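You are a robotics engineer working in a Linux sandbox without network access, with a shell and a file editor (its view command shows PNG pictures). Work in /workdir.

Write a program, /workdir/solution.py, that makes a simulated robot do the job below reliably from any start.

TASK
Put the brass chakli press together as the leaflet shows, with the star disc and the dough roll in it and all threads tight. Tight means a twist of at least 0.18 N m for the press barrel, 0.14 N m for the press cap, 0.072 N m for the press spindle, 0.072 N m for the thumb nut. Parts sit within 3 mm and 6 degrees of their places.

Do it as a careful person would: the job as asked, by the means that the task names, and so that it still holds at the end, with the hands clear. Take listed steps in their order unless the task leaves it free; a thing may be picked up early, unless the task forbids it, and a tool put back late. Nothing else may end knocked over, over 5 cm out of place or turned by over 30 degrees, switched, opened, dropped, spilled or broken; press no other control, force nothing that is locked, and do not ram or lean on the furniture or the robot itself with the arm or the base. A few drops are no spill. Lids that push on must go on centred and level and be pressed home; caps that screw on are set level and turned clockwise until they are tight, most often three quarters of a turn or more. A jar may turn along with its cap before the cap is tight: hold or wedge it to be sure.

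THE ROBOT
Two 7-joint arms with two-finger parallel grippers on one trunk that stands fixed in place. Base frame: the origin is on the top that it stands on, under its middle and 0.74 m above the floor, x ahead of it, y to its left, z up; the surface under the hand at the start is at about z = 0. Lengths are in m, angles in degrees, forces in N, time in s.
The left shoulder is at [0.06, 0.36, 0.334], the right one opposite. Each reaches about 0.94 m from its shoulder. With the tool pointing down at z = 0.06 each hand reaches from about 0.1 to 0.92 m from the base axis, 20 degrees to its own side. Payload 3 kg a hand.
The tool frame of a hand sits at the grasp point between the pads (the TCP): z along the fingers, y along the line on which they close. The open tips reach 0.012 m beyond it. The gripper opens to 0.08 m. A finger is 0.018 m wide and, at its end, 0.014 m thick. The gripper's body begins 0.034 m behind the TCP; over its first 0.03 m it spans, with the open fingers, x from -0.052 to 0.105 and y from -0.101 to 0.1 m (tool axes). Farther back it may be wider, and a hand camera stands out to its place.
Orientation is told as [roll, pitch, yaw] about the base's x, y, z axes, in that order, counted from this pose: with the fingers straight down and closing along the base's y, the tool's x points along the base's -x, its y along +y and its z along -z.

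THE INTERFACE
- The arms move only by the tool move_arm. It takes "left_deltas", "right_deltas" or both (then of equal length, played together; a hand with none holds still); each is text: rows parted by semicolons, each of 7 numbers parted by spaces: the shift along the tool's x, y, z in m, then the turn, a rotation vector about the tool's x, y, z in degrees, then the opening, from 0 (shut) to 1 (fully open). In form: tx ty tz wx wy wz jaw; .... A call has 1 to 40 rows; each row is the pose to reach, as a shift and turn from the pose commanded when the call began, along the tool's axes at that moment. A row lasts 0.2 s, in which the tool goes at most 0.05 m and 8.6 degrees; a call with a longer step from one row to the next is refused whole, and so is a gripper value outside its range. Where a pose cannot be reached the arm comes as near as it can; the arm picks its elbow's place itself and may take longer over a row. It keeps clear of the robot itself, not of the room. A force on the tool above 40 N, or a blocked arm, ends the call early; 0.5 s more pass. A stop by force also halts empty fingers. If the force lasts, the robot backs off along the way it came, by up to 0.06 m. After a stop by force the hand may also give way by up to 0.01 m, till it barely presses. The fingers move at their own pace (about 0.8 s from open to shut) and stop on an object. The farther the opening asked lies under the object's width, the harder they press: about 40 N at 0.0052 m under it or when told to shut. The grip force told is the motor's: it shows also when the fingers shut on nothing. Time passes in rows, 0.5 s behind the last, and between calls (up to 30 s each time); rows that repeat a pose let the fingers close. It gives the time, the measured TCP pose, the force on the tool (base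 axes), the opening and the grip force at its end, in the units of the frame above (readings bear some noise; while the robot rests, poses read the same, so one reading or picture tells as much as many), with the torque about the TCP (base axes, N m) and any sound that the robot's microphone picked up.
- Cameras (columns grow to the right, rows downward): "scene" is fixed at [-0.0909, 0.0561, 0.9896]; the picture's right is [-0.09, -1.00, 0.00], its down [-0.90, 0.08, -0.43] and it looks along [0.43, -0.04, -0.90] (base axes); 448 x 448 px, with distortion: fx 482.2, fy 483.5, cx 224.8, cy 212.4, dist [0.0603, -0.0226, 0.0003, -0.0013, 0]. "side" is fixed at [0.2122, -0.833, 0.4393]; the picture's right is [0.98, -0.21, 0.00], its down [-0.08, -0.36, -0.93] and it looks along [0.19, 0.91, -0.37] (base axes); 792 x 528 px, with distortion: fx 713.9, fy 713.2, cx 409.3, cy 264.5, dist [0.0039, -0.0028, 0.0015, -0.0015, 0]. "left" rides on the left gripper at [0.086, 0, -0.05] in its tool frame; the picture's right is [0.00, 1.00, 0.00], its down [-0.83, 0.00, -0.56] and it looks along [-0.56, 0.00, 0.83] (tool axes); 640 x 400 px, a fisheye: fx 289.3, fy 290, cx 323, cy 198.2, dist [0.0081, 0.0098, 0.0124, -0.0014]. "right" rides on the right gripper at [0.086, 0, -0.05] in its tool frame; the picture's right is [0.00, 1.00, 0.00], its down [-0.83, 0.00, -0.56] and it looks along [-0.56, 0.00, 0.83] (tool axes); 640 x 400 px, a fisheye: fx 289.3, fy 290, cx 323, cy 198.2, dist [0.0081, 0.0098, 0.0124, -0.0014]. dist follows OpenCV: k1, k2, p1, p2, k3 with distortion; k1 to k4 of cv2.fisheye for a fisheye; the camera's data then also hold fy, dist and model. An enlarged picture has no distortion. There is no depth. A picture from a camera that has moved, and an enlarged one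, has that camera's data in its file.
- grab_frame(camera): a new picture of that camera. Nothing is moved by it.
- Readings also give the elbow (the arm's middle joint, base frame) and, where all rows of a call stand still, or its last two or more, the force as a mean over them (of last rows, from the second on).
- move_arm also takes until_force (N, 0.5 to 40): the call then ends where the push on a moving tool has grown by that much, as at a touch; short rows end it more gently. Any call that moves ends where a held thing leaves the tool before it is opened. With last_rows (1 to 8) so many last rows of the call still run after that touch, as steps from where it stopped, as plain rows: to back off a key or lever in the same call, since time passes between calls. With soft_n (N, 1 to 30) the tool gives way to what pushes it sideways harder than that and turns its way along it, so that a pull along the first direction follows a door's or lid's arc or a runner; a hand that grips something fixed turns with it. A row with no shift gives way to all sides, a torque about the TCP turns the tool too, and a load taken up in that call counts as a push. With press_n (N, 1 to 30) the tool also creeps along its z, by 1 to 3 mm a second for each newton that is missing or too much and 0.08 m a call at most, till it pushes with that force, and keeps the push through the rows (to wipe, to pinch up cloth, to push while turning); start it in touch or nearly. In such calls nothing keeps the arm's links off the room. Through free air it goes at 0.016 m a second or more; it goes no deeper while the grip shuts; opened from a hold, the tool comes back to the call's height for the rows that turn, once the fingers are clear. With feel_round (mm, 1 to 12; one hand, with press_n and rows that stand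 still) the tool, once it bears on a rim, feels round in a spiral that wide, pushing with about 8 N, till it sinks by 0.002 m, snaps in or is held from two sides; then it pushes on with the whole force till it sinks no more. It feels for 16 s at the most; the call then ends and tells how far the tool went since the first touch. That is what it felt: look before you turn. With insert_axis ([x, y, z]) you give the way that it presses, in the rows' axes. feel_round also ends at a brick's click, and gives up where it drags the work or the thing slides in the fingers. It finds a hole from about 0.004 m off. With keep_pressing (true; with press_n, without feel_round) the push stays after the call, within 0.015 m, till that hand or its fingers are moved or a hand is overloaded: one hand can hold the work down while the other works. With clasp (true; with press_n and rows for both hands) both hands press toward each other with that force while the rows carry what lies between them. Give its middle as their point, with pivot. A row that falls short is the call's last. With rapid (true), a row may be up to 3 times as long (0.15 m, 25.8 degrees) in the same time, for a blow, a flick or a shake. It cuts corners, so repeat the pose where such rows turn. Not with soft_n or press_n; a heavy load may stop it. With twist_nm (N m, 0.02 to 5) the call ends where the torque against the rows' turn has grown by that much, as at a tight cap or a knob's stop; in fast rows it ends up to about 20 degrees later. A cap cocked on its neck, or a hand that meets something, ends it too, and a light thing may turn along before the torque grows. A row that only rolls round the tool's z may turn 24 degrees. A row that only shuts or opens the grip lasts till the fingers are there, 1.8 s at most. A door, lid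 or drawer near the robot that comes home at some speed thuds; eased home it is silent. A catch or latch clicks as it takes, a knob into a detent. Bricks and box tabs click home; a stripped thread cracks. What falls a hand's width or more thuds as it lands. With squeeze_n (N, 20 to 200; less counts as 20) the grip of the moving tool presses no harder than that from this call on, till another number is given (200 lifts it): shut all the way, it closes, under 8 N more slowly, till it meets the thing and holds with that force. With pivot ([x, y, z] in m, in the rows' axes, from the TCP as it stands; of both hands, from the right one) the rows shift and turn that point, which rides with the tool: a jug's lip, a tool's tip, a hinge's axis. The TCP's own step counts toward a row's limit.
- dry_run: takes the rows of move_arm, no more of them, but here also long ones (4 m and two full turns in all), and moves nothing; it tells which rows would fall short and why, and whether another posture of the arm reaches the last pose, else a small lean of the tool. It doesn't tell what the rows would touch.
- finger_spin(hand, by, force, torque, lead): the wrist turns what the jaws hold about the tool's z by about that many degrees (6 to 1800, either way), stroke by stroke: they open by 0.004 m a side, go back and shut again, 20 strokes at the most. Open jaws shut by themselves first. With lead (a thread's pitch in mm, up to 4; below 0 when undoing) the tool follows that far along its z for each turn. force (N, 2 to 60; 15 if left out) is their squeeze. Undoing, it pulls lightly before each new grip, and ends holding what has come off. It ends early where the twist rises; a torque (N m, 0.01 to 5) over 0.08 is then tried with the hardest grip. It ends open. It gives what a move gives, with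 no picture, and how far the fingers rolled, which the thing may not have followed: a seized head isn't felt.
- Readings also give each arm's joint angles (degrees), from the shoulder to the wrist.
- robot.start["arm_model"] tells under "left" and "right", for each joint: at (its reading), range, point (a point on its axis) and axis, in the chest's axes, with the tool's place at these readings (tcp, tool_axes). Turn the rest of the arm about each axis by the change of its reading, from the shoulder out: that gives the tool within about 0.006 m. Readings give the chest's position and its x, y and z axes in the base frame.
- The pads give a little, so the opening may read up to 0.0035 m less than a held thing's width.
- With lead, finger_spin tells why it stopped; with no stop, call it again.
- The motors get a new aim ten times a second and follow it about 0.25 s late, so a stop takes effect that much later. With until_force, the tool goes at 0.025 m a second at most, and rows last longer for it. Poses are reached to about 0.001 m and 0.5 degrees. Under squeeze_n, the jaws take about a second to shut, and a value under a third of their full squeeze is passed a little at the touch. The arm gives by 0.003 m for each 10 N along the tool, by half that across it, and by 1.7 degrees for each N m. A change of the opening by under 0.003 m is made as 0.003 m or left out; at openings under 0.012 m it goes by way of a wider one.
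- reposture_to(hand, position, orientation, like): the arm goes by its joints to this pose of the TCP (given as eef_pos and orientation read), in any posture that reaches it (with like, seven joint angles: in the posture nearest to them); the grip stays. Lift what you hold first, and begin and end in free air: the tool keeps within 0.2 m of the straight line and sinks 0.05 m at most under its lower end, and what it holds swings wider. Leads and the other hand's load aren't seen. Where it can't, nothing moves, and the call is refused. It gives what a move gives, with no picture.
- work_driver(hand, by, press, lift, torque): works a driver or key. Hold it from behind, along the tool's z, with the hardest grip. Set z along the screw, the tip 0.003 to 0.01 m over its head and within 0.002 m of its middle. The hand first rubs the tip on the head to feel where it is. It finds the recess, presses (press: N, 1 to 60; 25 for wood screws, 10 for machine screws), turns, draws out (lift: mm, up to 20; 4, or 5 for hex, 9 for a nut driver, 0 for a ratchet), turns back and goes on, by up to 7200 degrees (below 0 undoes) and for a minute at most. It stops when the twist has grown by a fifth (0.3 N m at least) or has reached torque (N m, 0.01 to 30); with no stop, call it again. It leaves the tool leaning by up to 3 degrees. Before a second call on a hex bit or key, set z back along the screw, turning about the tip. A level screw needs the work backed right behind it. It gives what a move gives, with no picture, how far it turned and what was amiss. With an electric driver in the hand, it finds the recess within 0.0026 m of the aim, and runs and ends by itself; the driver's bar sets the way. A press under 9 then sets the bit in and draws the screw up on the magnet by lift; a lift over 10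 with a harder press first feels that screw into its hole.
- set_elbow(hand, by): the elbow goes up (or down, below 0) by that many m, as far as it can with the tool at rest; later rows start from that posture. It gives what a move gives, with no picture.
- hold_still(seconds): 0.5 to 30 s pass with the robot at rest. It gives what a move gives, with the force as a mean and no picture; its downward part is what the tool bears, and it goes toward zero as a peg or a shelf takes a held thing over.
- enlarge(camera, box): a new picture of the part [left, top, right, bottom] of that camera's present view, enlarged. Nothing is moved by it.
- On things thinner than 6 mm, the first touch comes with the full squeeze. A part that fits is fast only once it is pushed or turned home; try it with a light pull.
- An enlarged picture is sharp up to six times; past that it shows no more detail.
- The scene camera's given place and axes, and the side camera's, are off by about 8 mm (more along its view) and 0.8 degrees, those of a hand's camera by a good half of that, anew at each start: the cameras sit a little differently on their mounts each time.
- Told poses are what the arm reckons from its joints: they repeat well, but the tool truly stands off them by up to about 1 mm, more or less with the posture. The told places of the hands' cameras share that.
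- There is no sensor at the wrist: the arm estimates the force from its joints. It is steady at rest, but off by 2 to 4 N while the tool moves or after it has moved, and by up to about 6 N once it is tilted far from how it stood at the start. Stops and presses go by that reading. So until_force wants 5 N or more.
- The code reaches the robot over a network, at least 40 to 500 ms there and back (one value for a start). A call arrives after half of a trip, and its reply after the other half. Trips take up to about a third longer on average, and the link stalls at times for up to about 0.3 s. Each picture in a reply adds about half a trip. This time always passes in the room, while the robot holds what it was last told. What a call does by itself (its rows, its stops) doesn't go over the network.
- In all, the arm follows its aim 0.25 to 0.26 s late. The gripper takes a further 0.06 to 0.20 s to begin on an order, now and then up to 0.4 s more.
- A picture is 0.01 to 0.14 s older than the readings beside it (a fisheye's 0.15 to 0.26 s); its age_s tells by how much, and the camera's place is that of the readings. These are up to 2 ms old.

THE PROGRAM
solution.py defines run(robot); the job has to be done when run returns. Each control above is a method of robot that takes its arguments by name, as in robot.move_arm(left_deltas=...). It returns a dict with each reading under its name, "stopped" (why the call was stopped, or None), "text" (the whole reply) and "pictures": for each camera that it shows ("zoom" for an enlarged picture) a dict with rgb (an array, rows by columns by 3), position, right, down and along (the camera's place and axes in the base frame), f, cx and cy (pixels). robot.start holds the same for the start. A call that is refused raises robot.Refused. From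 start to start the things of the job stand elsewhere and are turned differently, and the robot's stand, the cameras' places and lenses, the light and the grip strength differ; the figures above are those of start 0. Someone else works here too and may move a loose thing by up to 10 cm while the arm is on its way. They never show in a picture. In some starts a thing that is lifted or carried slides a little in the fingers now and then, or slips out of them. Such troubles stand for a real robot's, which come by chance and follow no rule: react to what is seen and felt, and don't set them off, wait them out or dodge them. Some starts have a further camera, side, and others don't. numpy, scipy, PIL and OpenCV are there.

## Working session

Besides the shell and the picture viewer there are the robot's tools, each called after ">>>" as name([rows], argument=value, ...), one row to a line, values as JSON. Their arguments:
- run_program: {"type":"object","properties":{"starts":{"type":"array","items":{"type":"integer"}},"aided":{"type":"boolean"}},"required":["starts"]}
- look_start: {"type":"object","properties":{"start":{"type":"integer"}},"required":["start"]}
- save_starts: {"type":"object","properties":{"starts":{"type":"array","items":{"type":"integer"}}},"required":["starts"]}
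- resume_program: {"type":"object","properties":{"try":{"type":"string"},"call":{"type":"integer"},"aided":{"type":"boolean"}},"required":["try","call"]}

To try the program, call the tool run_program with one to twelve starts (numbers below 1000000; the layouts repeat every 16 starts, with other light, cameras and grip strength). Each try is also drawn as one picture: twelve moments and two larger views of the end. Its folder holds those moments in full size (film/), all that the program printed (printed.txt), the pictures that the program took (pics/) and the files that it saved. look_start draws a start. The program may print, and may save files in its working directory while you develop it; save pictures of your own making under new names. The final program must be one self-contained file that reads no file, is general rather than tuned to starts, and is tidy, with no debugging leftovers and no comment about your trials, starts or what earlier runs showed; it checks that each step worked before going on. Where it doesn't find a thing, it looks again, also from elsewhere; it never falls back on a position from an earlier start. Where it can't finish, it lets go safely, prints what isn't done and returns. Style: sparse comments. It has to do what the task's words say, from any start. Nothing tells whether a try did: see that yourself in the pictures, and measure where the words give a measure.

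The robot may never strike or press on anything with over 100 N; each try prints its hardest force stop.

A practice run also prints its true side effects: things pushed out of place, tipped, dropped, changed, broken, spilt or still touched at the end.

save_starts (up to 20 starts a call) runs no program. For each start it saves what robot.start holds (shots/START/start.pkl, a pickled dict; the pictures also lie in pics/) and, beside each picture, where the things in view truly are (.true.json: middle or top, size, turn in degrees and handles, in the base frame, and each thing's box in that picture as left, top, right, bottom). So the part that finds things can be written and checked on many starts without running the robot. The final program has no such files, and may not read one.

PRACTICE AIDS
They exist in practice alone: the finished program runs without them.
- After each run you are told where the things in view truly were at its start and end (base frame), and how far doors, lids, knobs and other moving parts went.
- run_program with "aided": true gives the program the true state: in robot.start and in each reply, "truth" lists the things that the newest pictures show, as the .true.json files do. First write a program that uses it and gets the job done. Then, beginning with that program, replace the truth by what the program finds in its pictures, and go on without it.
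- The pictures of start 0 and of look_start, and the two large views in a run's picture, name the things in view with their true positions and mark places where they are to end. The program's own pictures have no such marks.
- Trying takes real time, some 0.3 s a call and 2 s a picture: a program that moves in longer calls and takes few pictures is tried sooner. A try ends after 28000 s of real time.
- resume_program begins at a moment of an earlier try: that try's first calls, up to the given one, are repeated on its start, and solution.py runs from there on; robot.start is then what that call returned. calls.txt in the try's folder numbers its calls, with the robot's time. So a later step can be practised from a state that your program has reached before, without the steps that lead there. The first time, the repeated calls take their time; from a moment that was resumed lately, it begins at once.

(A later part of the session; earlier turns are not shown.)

```bash
cd /workdir && ls -la . src dev runs | head -120 && wc -l src/*.py
```

```text
.:
total 124
drwxr-xr-x  9 agent agent  4096 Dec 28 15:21 .
drwxr-xr-x 22 root  root   4096 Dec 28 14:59 ..
drwxr-xr-x  2 agent agent  4096 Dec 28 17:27 __pycache__
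drwxr-xr-x  2 agent agent  4096 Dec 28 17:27 dev
drwxr-xr-x  2 agent agent  4096 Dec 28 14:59 pics
drwxr-xr-x 35 agent agent  4096 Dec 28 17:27 runs
drwxr-xr-x 18 agent agent  4096 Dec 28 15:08 shots
-rw-r--r--  1 agent agent 83511 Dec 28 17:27 solution.py
drwxr-xr-x  2 agent agent  4096 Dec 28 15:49 src
drwxr-xr-x  3 agent agent  4096 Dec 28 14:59 start0

dev:
total 10880
drwxr-xr-x 2 agent agent    4096 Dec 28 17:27 .
drwxr-xr-x 9 agent agent    4096 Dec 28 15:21 ..
-rw-r--r-- 1 agent agent    4453 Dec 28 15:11 base0.py
-rw-r--r-- 1 agent agent    6723 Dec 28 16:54 dbg.py
-rw-r--r-- 1 agent agent    4217 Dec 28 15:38 dims.py
-rw-r--r-- 1 agent agent    2724 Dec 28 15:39 dims2.py
-rw-r--r-- 1 agent agent    1199 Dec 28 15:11 e1.py
-rw-r--r-- 1 agent agent    1109 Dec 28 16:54 e10.py
-rw-r--r-- 1 agent agent     952 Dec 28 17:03 e11.py
-rw-r--r-- 1 agent agent     961 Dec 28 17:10 e12.py
-rw-r--r-- 1 agent agent     760 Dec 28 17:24 e13.py
-rw-r--r-- 1 agent agent     921 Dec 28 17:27 e14.py
-rw-r--r-- 1 agent agent    1453 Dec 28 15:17 e2.py
-rw-r--r-- 1 agent agent    1252 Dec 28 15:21 e3.py
-rw-r--r-- 1 agent agent    2233 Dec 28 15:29 e4.py
-rw-r--r-- 1 agent agent     597 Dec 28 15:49 e5.py
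-rw-r--r-- 1 agent agent     346 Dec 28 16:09 e6.py
-rw-r--r-- 1 agent agent     673 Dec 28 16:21 e7.py
-rw-r--r-- 1 agent agent     894 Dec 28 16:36 e8.py
-rw-r--r-- 1 agent agent    1001 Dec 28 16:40 e9.py
-rw-r--r-- 1 agent agent     264 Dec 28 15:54 ed.py
-rw-r--r-- 1 agent agent 2404287 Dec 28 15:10 leaf.png
-rwxr-xr-x 1 agent agent     281 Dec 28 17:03 lg.sh
-rw-r--r-- 1 agent agent 2237809 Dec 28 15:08 m0.png
-rw-r--r-- 1 agent agent 2354799 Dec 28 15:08 m1.png
-rwxr-xr-x 1 agent agent     111 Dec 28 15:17 mk.sh
-rw-r--r-- 1 agent agent     883 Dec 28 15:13 mont.py
-rw-r--r-- 1 agent agent     578 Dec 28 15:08 montage.py
-rw-r--r-- 1 agent agent    2498 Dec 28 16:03 off.py
-rw-r--r-- 1 agent agent     752 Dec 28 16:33 offjob.py
-rw-r--r-- 1 agent agent     422 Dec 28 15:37 sv.py
-rw-r--r-- 1 agent agent    1194 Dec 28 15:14 t1.py
-rw-r--r-- 1 agent agent    1968 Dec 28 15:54 t10.py
-rw-r--r-- 1 agent agent     657 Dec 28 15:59 t11.py
-rw-r--r-- 1 agent agent    1338 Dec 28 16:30 t12.py
-rw-r--r-- 1 agent agent     526 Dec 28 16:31 t13.py
-rw-r--r-- 1 agent agent     349 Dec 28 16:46 t14.py
-rw-r--r-- 1 agent agent     996 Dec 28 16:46 t15.py
-rw-r--r-- 1 agent agent     837 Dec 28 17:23 t16.py
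-rw-r--r-- 1 agent agent    1235 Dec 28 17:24 t17.py
-rw-r--r-- 1 agent agent     973 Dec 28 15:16 t2.py
-rw-r--r-- 1 agent agent     632 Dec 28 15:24 t3.py
-rw-r--r-- 1 agent agent     923 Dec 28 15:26 t4.py
-rw-r--r-- 1 agent agent    1995 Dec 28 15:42 t5.py
-rw-r--r-- 1 agent agent     755 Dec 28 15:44 t6.py
-rw-r--r-- 1 agent agent    1372 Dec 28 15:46 t7.py
-rw-r--r-- 1 agent agent     505 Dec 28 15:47 t8.py
-rw-r--r-- 1 agent agent    1086 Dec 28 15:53 t9.py
-rw-r--r-- 1 agent agent 1929296 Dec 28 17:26 v.png
-rw-r--r-- 1 agent agent 2005268 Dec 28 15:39 v1.png
-rw-r--r-- 1 agent agent    1327 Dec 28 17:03 x_screw.py

runs:
total 140
drwxr-xr-x 35 agent agent 4096 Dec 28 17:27 .
drwxr-xr-x  9 agent agent 4096 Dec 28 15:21 ..
drwxr-xr-x  4 agent agent 4096 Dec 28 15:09 002_start4
drwxr-xr-x  4 agent agent 4096 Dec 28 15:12 003_start4
drwxr-xr-x  4 agent agent 4096 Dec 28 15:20 004_start12
drwxr-xr-x  4 agent agent 4096 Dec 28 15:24 005_start0
drwxr-xr-x  4 agent agent 4096 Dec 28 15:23 005_start1
drwxr-xr-x  4 agent agent 4096 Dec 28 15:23 005_start5
drwxr-xr-x  4 agent agent 4096 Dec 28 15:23 005_start8
drwxr-xr-x  4 agent agent 4096 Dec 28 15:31 006_start0
drwxr-xr-x  4 agent agent 4096 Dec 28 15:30 006_start1
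drwxr-xr-x  4 agent agent 4096 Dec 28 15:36 006_start12
drwxr-xr-x  4 agent agent 4096 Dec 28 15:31 006_start5
drwxr-xr-x  4 agent agent 4096 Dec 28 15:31 006_start8
drwxr-xr-x  4 agent agent 4096 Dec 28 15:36 006_start9
drwxr-xr-x  4 agent agent 4096 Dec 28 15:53 007_start12
drwxr-xr-x  4 agent agent 4096 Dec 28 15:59 008_start12
drwxr-xr-x  4 agent agent 4096 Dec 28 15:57 008_start9
drwxr-xr-x  4 agent agent 4096 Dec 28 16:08 009_start12
drwxr-xr-x  4 agent agent 4096 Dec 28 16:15 010_start12
drwxr-xr-x  4 agent agent 4096 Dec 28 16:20 011_start12
drwxr-xr-x  4 agent agent 4096 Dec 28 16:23 012_start12
drwxr-xr-x  4 agent agent 4096 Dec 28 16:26 013_start12
drwxr-xr-x  4 agent agent 4096 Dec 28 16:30 014_start12
drwxr-xr-x  3 agent agent 4096 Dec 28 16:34 015_start12
drwxr-xr-x  4 agent agent 4096 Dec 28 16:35 016_start12
drwxr-xr-x  4 agent agent 4096 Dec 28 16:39 017_start12
drwxr-xr-x  4 agent agent 4096 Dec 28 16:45 018_start12
drwxr-xr-x  4 agent agent 4096 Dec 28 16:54 019_start12
drwxr-xr-x  4 agent agent 4096 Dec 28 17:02 020_start12
drwxr-xr-x  4 agent agent 4096 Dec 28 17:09 021_start12
drwxr-xr-x  4 agent agent 4096 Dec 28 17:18 022_start12
drwxr-xr-x  4 agent agent 4096 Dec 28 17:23 023_start12
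drwxr-xr-x  4 agent agent 4096 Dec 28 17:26 024_start12
drwxr-xr-x  4 agent agent 4096 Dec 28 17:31 025_start12

src:
total 104
drwxr-xr-x 2 agent agent  4096 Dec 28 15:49 .
drwxr-xr-x 9 agent agent  4096 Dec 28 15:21 ..
-rw-r--r-- 1 agent agent  2283 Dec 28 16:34 a_geom.py
-rw-r--r-- 1 agent agent  6007 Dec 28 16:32 b_arm.py
-rw-r--r-- 1 agent agent  7281 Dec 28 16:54 c_hand.py
-rw-r--r-- 1 agent agent  6282 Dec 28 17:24 d_shapes.py
-rw-r--r-- 1 agent agent 13267 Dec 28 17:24 e_vision.py
-rw-r--r-- 1 agent agent  8363 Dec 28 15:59 f_find.py
-rw-r--r-- 1 agent agent  9779 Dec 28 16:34 g_motion.py
-rw-r--r-- 1 agent agent  8348 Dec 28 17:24 h_grips.py
-rw-r--r-- 1 agent agent 12930 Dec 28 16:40 i_job.py
   94 src/a_geom.py
  107 src/b_arm.py
  163 src/c_hand.py
  130 src/d_shapes.py
  254 src/e_vision.py
  169 src/f_find.py
  173 src/g_motion.py
  171 src/h_grips.py
  270 src/i_job.py
 1531 total
```

```bash
cd /workdir && cat src/a_geom.py src/b_arm.py src/c_hand.py src/d_shapes.py
```

```text
"""Puts the brass chakli press together with two arms and their wrist cameras."""
import itertools
from dataclasses import dataclass, field, replace

import cv2
import numpy as np
from scipy.spatial.transform import Rotation

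MM = 0.001
EX, EY, EZ = np.eye(3)
HANDS = ("left", "right")
TOOL_DOWN = np.diag([-1.0, 1.0, -1.0])


class Trouble(Exception):
    """A step went wrong in a way that a new look and a new attempt may mend."""


# ---------------------------------------------------------------- geometry

def unit(v):
    v = np.asarray(v, float)
    return v / np.maximum(np.linalg.norm(v, axis=-1, keepdims=True), 1e-12)


def norm(v):
    return np.linalg.norm(v, axis=-1)


def pose(position=(0, 0, 0), axes=np.eye(3)):
    t = np.eye(4)
    t[:3, :3], t[:3, 3] = axes, position
    return t


def turn(axis, degrees):
    return pose(axes=Rotation.from_rotvec(unit(axis) * np.radians(degrees)).as_matrix())


def shift(x=0.0, y=0.0, z=0.0):
    return pose((x, y, z))


def twist(six):
    return pose(six[:3], Rotation.from_rotvec(six[3:]).as_matrix())


def inverse(t):
    return pose(-t[:3, :3].T @ t[:3, 3], t[:3, :3].T)


def apply(t, points):
    return np.asarray(points) @ t[:3, :3].T + t[:3, 3]


def angle(a, b):
    return np.degrees(np.arccos(np.clip(np.sum(unit(a) * unit(b), axis=-1), -1, 1)))


def rotvec(axes):
    return Rotation.from_matrix(axes).as_rotvec()


def frame(position, z, x_hint=EX):
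    z = unit(z)
    y = np.cross(z, x_hint)
    y = unit(y if norm(y) > 1e-3 else np.cross(z, EY + 0.3 * EZ))
    return pose(position, np.column_stack([np.cross(y, z), y, z]))


def blend(a, b, share):
    axes = a[:3, :3] @ Rotation.from_rotvec(share * rotvec(a[:3, :3].T @ b[:3, :3])).as_matrix()
    return pose(a[:3, 3] + share * (b[:3, 3] - a[:3, 3]), axes)


def pointing_down(position, yaw):
    return pose(position) @ turn(EZ, yaw) @ pose(axes=TOOL_DOWN)


def heading(t):
    return np.degrees(np.arctan2(t[1, 0], t[0, 0]))


def lean(t):
    return angle(t[:3, 2], EZ)


def ring_of(count, radius, z=0.0):
    a = np.linspace(0, 2 * np.pi, count, endpoint=False)
    return np.column_stack([radius * np.cos(a), radius * np.sin(a), np.full(count, z)])


def wrap(degrees, period=360.0):
    return (degrees + period / 2) % period - period / 2


# ---------------------------------------------------------------- the arm

class Kinematics:
    """One arm, from the model that the robot tells. Works on stacks of postures (degrees)."""

    def __init__(self, model, chest):
        self.zero = np.array(model["at"])
        self.low, self.high = np.array(model["range"]).T
        self.axes = unit(np.array(model["axis"]) @ chest[:3, :3].T)
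        self.points = apply(chest, model["point"])
        tool_axes = Rotation.from_matrix(np.array(model["tool_axes"]).T).as_matrix()
        self.tool = chest @ pose(model["tcp"], tool_axes)
        self.cross = np.array([np.cross(np.eye(3), a) for a in self.axes])
        self.shoulder = self.points[1]
        self.column = np.array([(*self.shoulder[:2], z, 0.078) for z in np.arange(0.0, 0.36, 0.04)])
        self.easy = np.array([0.0, 0.0, 0.0, 125.0, 0.0, 55.0, -45.0])
        self.weights = np.array([0.5, 0.6, 1.0, 0.3, 1.0, 0.6, 0.15])
        self.link_of, self.centres, self.radii = self._link_balls()

    def _link_balls(self):
        shoulder, upper, elbow, wrist = self.points[1:5]
        forearm = self.axes[4] * np.sign(self.axes[4] @ (wrist - elbow))
        balls = [(0, shoulder + s * self.axes[1], 0.055) for s in (-0.075, 0.075)]
        balls += [(2, shoulder + s * (upper - shoulder), 0.065) for s in (0.4, 0.7, 1.0)]
        balls += [(3, elbow + s * self.axes[3], 0.06) for s in (-0.05, 0.05)]
        balls += [(4, wrist - s * forearm, 0.06) for s in (0.38, 0.3, 0.22)]
        balls += [(4, wrist - s * forearm - d * np.sign(shoulder[1]) * self.axes[5], 0.05)
                  for s in (0.14, 0.07, 0.0) for d in (0.0, 0.07)]
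        balls += [(5, apply(self.tool, (0, 0, -z)), 0.05) for z in (0.145, 0.19, 0.24)]
        balls += [(5, (wrist + apply(self.tool, (0, 0, -0.207))) / 2, 0.055)]
        return tuple(np.array(column) for column in zip(*balls))

    def links(self, q):
        moved, out = np.tile(np.eye(4), (len(q), 1, 1)), []
        for k, a in enumerate(np.radians(q - self.zero).T):
            r = (np.eye(3) + np.sin(a)[:, None, None] * self.cross[k]
                 + (1 - np.cos(a))[:, None, None] * (self.cross[k] @ self.cross[k]))
            step = np.zeros_like(moved)
            step[:, :3, :3], step[:, :3, 3], step[:, 3, 3] = r, self.points[k] - r @ self.points[k], 1
            moved = moved @ step
            out.append(moved)
        return np.stack(out, axis=1)

    def forward(self, q):
        return self.links(np.atleast_2d(q))[:, 6] @ self.tool

    def balls(self, q):
        links = self.links(np.atleast_2d(q))[:, self.link_of]
        return np.einsum("nkij,kj->nki", links[..., :3, :3], self.centres) + links[..., :3, 3]

    def margin(self, q):
        return np.minimum(q - self.low, self.high - q)

    def strain(self, q):
        near_limit = np.maximum(0, 1 - self.margin(q) / 25)
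        return np.sum(self.weights * ((q - self.easy) / 90) ** 2 + 4 * near_limit ** 2, axis=-1)

    def solve(self, goals, q, relax=0.0, rounds=12):
        """Damped least squares; with relax the spare freedom is used to ease the posture."""
        q = np.array(q, float)
        for k in range(rounds + 1):
            links = self.links(q)
            tool = links[:, 6] @ self.tool
            miss = np.hstack([goals[:, :3, 3] - tool[:, :3, 3],
                              0.3 * rotvec(goals[:, :3, :3] @ tool[:, :3, :3].transpose(0, 2, 1))])
            if k == rounds:
                return q, norm(miss) < 0.5 * MM
            axes = np.einsum("nkij,kj->nki", links[..., :3, :3], self.axes)
            points = np.einsum("nkij,kj->nki", links[..., :3, :3], self.points) + links[..., :3, 3]
            jac = np.concatenate([np.cross(axes, tool[:, None, :3, 3] - points), 0.3 * axes], axis=2)
            pull = np.zeros_like(q)
            if np.any(relax) and k < rounds - 5:
                slope = (2 * self.weights * (q - self.easy) / 90 ** 2
                         + 8 / 25 * np.maximum(0, 1 - (self.high - q) / 25)
                         - 8 / 25 * np.maximum(0, 1 - (q - self.low) / 25))
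                pull = -np.reshape(relax, (-1, 1)) * np.clip(8 * slope, -0.12, 0.12)
            miss = miss - np.einsum("nki,nk->ni", jac, pull)
            gram = jac.transpose(0, 2, 1) @ jac + 2e-4 * np.eye(6)
            step = pull + (jac @ np.linalg.solve(gram, miss[..., None]))[..., 0]
            step /= np.maximum(1, np.abs(step).max(axis=1, keepdims=True) / 0.45)
            q = np.clip(q + np.degrees(step), self.low + 1, self.high - 1)

    def postures(self, goals):
        """For each goal several postures (goal, choice, joint) and their strain, inf where it fails."""
        goals = np.asarray(goals)
        toward = goals[:, :3, 3] - 0.15 * goals[:, :3, 2] - self.shoulder
        bearing = np.degrees(np.arctan2(toward[:, 1], toward[:, 0])) * np.sign(self.axes[0, 2])
        kinds = [(0, 0, 0, 0), (-50, -30, 60, 50), (50, -30, -60, -50), (20, 20, -20, 90), (-20, 20, 20, -90),
                 (-25, 45, 45, -45), (25, 45, -45, 45)]
        relax = np.tile([1, 1, 1, 1, 1, 0, 0], len(goals))
        seeds = np.tile(self.easy, (len(goals), len(kinds), 1))
        seeds[:, :, [0, 1, 2, 4]] = kinds
        seeds[:, :, 0] += bearing[:, None]
        seeds, goals = seeds.reshape(-1, 7), np.repeat(goals, len(kinds), axis=0)
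        for rounds in (6, 34):
            local = self.forward(seeds)[:, :3, :3].transpose(0, 2, 1) @ goals[:, :3, :3]
            roll = np.degrees(np.arctan2(local[:, 1, 0] - local[:, 0, 1], local[:, 0, 0] + local[:, 1, 1]))
            seeds[:, 6] = self.easy[6] + wrap(seeds[:, 6] + roll * self.roll_sign - self.easy[6])
            seeds, reached = self.solve(goals, seeds, relax, rounds)
        strain = np.where(reached & (self.margin(seeds).min(axis=1) > 3), self.strain(seeds), np.inf)
        return seeds.reshape(-1, len(kinds), 7), strain.reshape(-1, len(kinds))

    @property
    def roll_sign(self):
        return np.sign(self.axes[6] @ self.tool[:3, 2])


LENS = pose((0.086, 0, -0.05), np.column_stack([EY, unit((-0.8275, 0, -0.5615)), unit((-0.5615, 0, 0.8275))]))
FULL_GAP = 0.08
PARKED = np.array([20.0, -45.0, 0.0, 105.0, 0.0, 120.0, -45.0])


@dataclass
class View:
    """An undistorted picture with the tool's pose; the hand knows how its camera sits."""
    rgb: np.ndarray
    f: float
    centre: np.ndarray
    hand: "Hand"
    tool: np.ndarray
    gap: float
    shades: np.ndarray
    others: list = field(default_factory=list)
    maps: dict = field(default_factory=dict)

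    @property
    def camera(self):
        return self.tool @ LENS @ self.hand.mount

    def project(self, points, camera=None):
        local = apply(inverse(self.camera if camera is None else camera), points)
        return self.centre + self.f * local[..., :2] / np.maximum(local[..., 2:], 1e-4)

    def inside(self, pixels, border=0):
        size = np.array(self.rgb.shape[1::-1])
        return np.all((pixels >= border) & (pixels <= size - 1 - border), axis=-1)

    def from_tool(self):
        back = inverse(self.tool)
        return replace(self, tool=np.eye(4), shades=self.shades[:0], others=[t.moved(back) for t in self.others])


class Hand:
    """One arm with its gripper and camera. All hands share the newest readings."""

    def __init__(self, robot, name, readings):
        self.robot, self.name, self.readings = robot, name, readings
        start = robot.start
        chest = pose(start["chest position"], np.array(start["chest axes"]).T)
        self.arm = Kinematics(start["arm_model"][name], chest)
        self.lens = {key: start["pictures"][name][key] for key in ("f", "cx", "cy")}
        self.picture_size = np.array(start["pictures"][name]["rgb"].shape[1::-1])
        self.side = np.sign(self.arm.shoulder[1])
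        self.mount = np.eye(4)
        self.colours = None
        self.opening = min(FULL_GAP, self.gap)
        self.load = None
        self.other = None

    def read(self, key):
        return np.array(self.readings[f"{self.name}_{key}"], float)

    @property
    def tool(self):
        axes = Rotation.from_euler("xyz", self.read("orientation"), degrees=True).as_matrix()
        return pose(self.read("eef_pos"), axes @ TOOL_DOWN)

    @property
    def joints(self):
        return self.read("joint angles")

    @property
    def winding(self):
        """How far the wrist is rolled clockwise from the middle of its range."""
        return (self.joints[6] - self.arm.easy[6]) * self.arm.roll_sign

    @property
    def gap(self):
        return float(self.read("finger_gap"))

    @property
    def force(self):
        return self.read("contact_force")

    @property
    def roll_torque(self):
        return float(self.read("wrist_torque") @ self.tool[:3, 2])

    def call(self, control, **arguments):
        try:
            reply = getattr(self.robot, control)(**arguments)
        except self.robot.Refused as refusal:
            raise Trouble(f"{control} was refused: {refusal}") from refusal
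        gap = self.gap
        if "time" in reply:
            self.readings.update(reply)
        if self.load and (self.gap < gap - 0.004 or "left the tool" in (reply.get("stopped") or "")):
            name, self.load = self.load.shape.name, None
            raise Trouble(f"the {name} slipped out of the hand")
        return reply

    def text(self, steps):
        rows = [(*t[:3, 3], *np.degrees(rotvec(t[:3, :3])), self.opening / FULL_GAP) for t in steps]
        return {f"{self.name}_deltas": "; ".join(" ".join(f"{v:.5f}" for v in row) for row in rows)}

    def rows(self, steps, **options):
        """Runs steps given in the tool's own frame; tells why they were stopped, if they were."""
        return self.call("move_arm", **self.text(steps), **options)["stopped"]

    def step(self, change, pace=0.025, spin=7.0, **options):
        degrees = np.degrees(norm(rotvec(change[:3, :3])))
        count = int(np.clip(np.ceil(max(norm(change[:3, 3]) / pace, degrees / spin)), 1, 40))
        return self.rows([blend(np.eye(4), change, k / count) for k in range(1, count + 1)], **options)

    def move(self, goal, **options):
        return self.step(inverse(self.tool) @ goal, **options)

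    def creep(self, goal, force=8.0):
        """Goes straight to the goal, mending its course on the way; tells whether a touch stopped it."""
        for short, pace in ((9 * MM, 5 * MM), (3 * MM, 2 * MM), (0.0, 1.5 * MM)):
            way = goal[:3, 3] - self.tool[:3, 3]
            if short == 0 or norm(way) > short + 2 * MM:
                if self.move(pose(-short * unit(way)) @ goal, pace=pace, spin=2.0, until_force=force):
                    return True
        return False

    def roll(self, degrees, spin=20.0, **options):
        count = int(np.clip(np.ceil(abs(degrees) / spin), 1, 40))
        return self.rows([turn(EZ, degrees * k / count) for k in range(1, count + 1)], **options)

    def rest(self, seconds=0.5):
        self.call("hold_still", seconds=seconds)

    def jaws(self, opening, squeeze=200):
        self.opening = float(np.clip(opening, 0, FULL_GAP))
        self.rows([np.eye(4)], squeeze_n=squeeze)

    def repose(self, joints):
        """Goes straight by the joints, in parts where the tool would swing wide."""
        tools = self.arm.forward(np.linspace(self.joints, joints, 21))
        places, goal = tools[:, :3, 3], tools[-1]
        astray = norm(places - np.linspace(places[0], places[-1], 21)).max()
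        if astray > 0.16 or places[:, 2].min() < places[[0, -1], 2].min() - 0.035:
            self.repose((self.joints + joints) / 2)
            return self.repose(joints)
        angles = Rotation.from_matrix(goal[:3, :3] @ TOOL_DOWN).as_euler("xyz", degrees=True)
        reply = self.call("reposture_to", hand=self.name, position=goal[:3, 3].tolist(),
                          orientation=angles.tolist(), like=np.asarray(joints).tolist())
        if reply["stopped"]:
            raise Trouble(f"the {self.name} arm was stopped: {reply['stopped']}")

    def look(self, points, margin, others=()):
        """Takes an enlarged picture of some points and a margin round them."""
        local = apply(inverse(self.tool @ LENS @ self.mount), np.atleast_2d(points))
        pixels = self.lens["f"] * np.arctan2(norm(local[:, :2]), local[:, 2])[:, None] * unit(local[:, :2])
        extra = self.lens["f"] * np.arctan2(margin, norm(local))[:, None]
        low, high = (pixels - extra).min(axis=0), (pixels + extra).max(axis=0)
        middle = (low + high) / 2 + (self.lens["cx"], self.lens["cy"])
        half = np.clip((high - low).max() / 2, 45, self.picture_size[1] / 2)
        middle = np.clip(middle, half, self.picture_size - half)
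        box = [int(v) for v in (*(middle - half), *(middle + half))]
        shot = self.call("enlarge", camera=self.name, box=box)["pictures"]["zoom"]
        shades = np.vstack([hand.bulk(hand.joints) for hand in (self, self.other)])
        others = [*others, self.load.moved(self.tool)] if self.load else list(others)
        return View(shot["rgb"], shot["f"], np.array([shot["cx"], shot["cy"]]), self, self.tool, self.gap, shades, others)

    def bulk(self, joints):
        return np.vstack([np.column_stack([self.arm.balls(joints)[0], self.arm.radii]), self.arm.column])


# ---------------------------------------------------------------- the things

def lathe(*profile, x=0.0, sides=60):
    """A convex turned piece from (radius, height) pairs in mm."""
    a = np.linspace(0, 2 * np.pi, sides, endpoint=False)
    rings = [np.column_stack([x + r * np.cos(a), r * np.sin(a), np.full(sides, z)]) for r, z in profile]
    return np.vstack(rings) * MM, True


def slab(corners, low, high, rounding=0.0):
    a = np.linspace(0, 2 * np.pi, 24 if rounding else 1, endpoint=False)
    rim = (np.array(corners)[:, None] + rounding * np.column_stack([np.cos(a), np.sin(a)])).reshape(-1, 2)
    rim = cv2.convexHull(rim.astype(np.float32))[:, 0]
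    return np.vstack([np.column_stack([rim, np.full(len(rim), z)]) for z in (low, high)]) * MM, False


def oblong(x, y):
    return [(x, y), (-x, y), (-x, -y), (x, -y)]


class Shape:
    """A union of convex pieces. Its origin is the middle of its foot and z is its axis.

    With bright, only so many of the pieces have a colour whose edge can be told.
    """

    def __init__(self, name, pieces, middle, bore=(), tint="brass", turned=True, members=(), bright=None):
        self.name, self.tint, self.turned, self.solids = name, tint, turned, pieces
        self.members, self.bright = (self, *members), bright
        self.pieces = [points for points, _ in pieces]
        self.bore = [points for points, _ in bore]
        self.points = np.vstack(self.pieces)
        self.middle = np.array(middle) * MM
        self.height = self.points[:, 2].max()
        self.reach = norm(self.points - self.middle).max()
        self.blocks = [((p.max(0) + p.min(0)) / 2, (p.max(0) - p.min(0)) / 2, is_round) for p, is_round in pieces]

    def distance(self, points):
        nearest = np.inf
        for centre, half, is_round in self.blocks:
            d = np.abs(points - centre)
            if is_round:
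                d, half = np.stack([np.hypot(d[..., 0], d[..., 1]), d[..., 2]], axis=-1), half[1:]
            d = d - half
            nearest = np.minimum(nearest, norm(np.maximum(d, 0)) + np.minimum(d.max(axis=-1), 0))
        return nearest

    def rests(self):
        """The poses in which it lies still on the plane z = 0, with its middle over the origin."""
        found = []
        tilts = np.arange(0.0, 360.0, 1.0)
        heights = np.array([-apply(turn(EX, t), self.points - self.middle)[:, 2].min() for t in tilts])
        for k, tilt in enumerate(tilts):
            around = heights[np.arange(k - 8, k + 9) % len(tilts)]
            if heights[k] <= around.min() and min(around[0], around[-1]) > heights[k] + 0.05 * MM:
                if tilt <= 180 or not self.turned:
                    found.append(shift(z=heights[k]) @ turn(EX, tilt) @ pose(-self.middle))
        return found


RING = Shape("ring", [lathe((28.4, 0), (29, 0.6), (29, 13.4), (28.4, 14))], (0, 0, 6),
             bore=[lathe((19, 0)), lathe((19, 3)), lathe((25.5, 13.5))])
RING_FACE = Shape("ring", [lathe((29, 13.4), (28.4, 14))], (0, 0, 6), bore=[lathe((19, 3))], tint="lit",
                  members=[RING])
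DISC = Shape("star disc", [lathe((24, 0), (24, 2))], (0, 0, 1))
FULL_RING = Shape("ring", RING.solids, (0, 0, 6), members=[RING, DISC])
SPARE = Shape("spare disc", DISC.solids, (0, 0, 1))
BARREL = Shape("barrel", [lathe((24.6, 0), (25, 8), (25, 82), (24.6, 90))], (0, 0, 45))
DOUGH = Shape("dough roll", [lathe((17.5, 0), (19.5, 2.6), (20.4, 25), (19.5, 47.3), (17.8, 49.6))],
              (0, 0, 25), tint="dough")
PISTON = Shape("piston", [lathe((21.5, 0), (21.5, 2.4), (7, 4)), lathe((7, 4), (7, 31.5), (6, 32.5), sides=36)],
               (0, 0, 8.5))
CAP = Shape("cap", [lathe((29, 0), (29, 11.5), (27.5, 13)), lathe((11, 13), (11, 27), sides=36)], (0, 0, 11))
SPINDLE_HEAD = [lathe((9, 70), (9, 82), sides=36), lathe((4.96, 82), (4.96, 94), sides=24),
                lathe((3, 94), (3, 101), (2, 102.5), sides=24)]
SPINDLE = Shape("spindle", [lathe((4.9, 0), (4.9, 70), sides=24), *SPINDLE_HEAD], (0, 0, 56))
KNOB_PIECE = lathe((6, 8), (8.3, 13.5), (9, 37), (8.3, 40.5), (6, 43), x=60, sides=36)
CRANK = Shape("crank", [slab([(x, side * y) for side in (-1, 1) for x, y in ((-5, 6.4), (11, 6), (62, 2.4))], 0, 8, 5),
                        lathe((9.9, 8), (9.9, 11.2), (9.1, 12), sides=36), KNOB_PIECE], (28, 0, 7),
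              turned=False, bright=2)
KNOB = Shape("knob", [KNOB_PIECE], (60, 0, 25), members=[CRANK])
NUT = Shape("thumb nut", [lathe((8, 0), (8, 4.2), sides=36), lathe((11.5, 4.2), (11.5, 12.8), (8.9, 17), sides=36)],
            (0, 0, 9.5))

BOARD = Shape("board", [slab(oblong(100, 95), 0, 8, 15)], (0, 0, 4), tint="white", turned=False)
HOLDER = Shape("holder", [lathe((17, 0), (15, 36))], (0, 0, 18), tint="white")
PEDESTAL = Shape("pedestal", [lathe((14, 0), (14, 14))], (0, 0, 7), tint="white")
LEAFLET = Shape("leaflet", [(np.array([(x, y, z) for y in (-0.21, 0.21)
                                       for x, z in ((0, 0), (0.193, 0), (0.19, 0.265))]), False)],
                (96, 0, 0), tint="white", turned=False)
LEAFLET_SLOPE = unit((-0.265, 0, 0.187))


def stack(parts, name="press"):
    """One shape for parts that stand on a common axis, given with the heights of their feet."""
    solids = [(points + (0, 0, height), is_round) for shape, height in parts for points, is_round in shape.solids]
    heights = np.concatenate([points[:, 2] for points, _ in solids])
    return Shape(name, solids, (0, 0, (heights.min() + heights.max()) / 2 / MM), members=[shape for shape, _ in parts])


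@dataclass(eq=False)
class Thing:
    shape: Shape
    where: np.ndarray
    quality: float = 0.0

    @property
    def middle(self):
        return apply(self.where, self.shape.middle)

    @property
    def points(self):
        return apply(self.where, self.shape.points)

    @property
    def top(self):
        return self.points[:, 2].max()

    def moved(self, change):
        return replace(self, where=change @ self.where)

    def turned(self, axis, degrees):
        return self.moved(pose(self.middle) @ turn(axis, degrees) @ pose(-self.middle))

    def distance(self, points):
        local = apply(inverse(self.where), points)
        d = self.shape.distance(local)
        return np.maximum(d, local @ LEAFLET_SLOPE) if self.shape is LEAFLET else d
```

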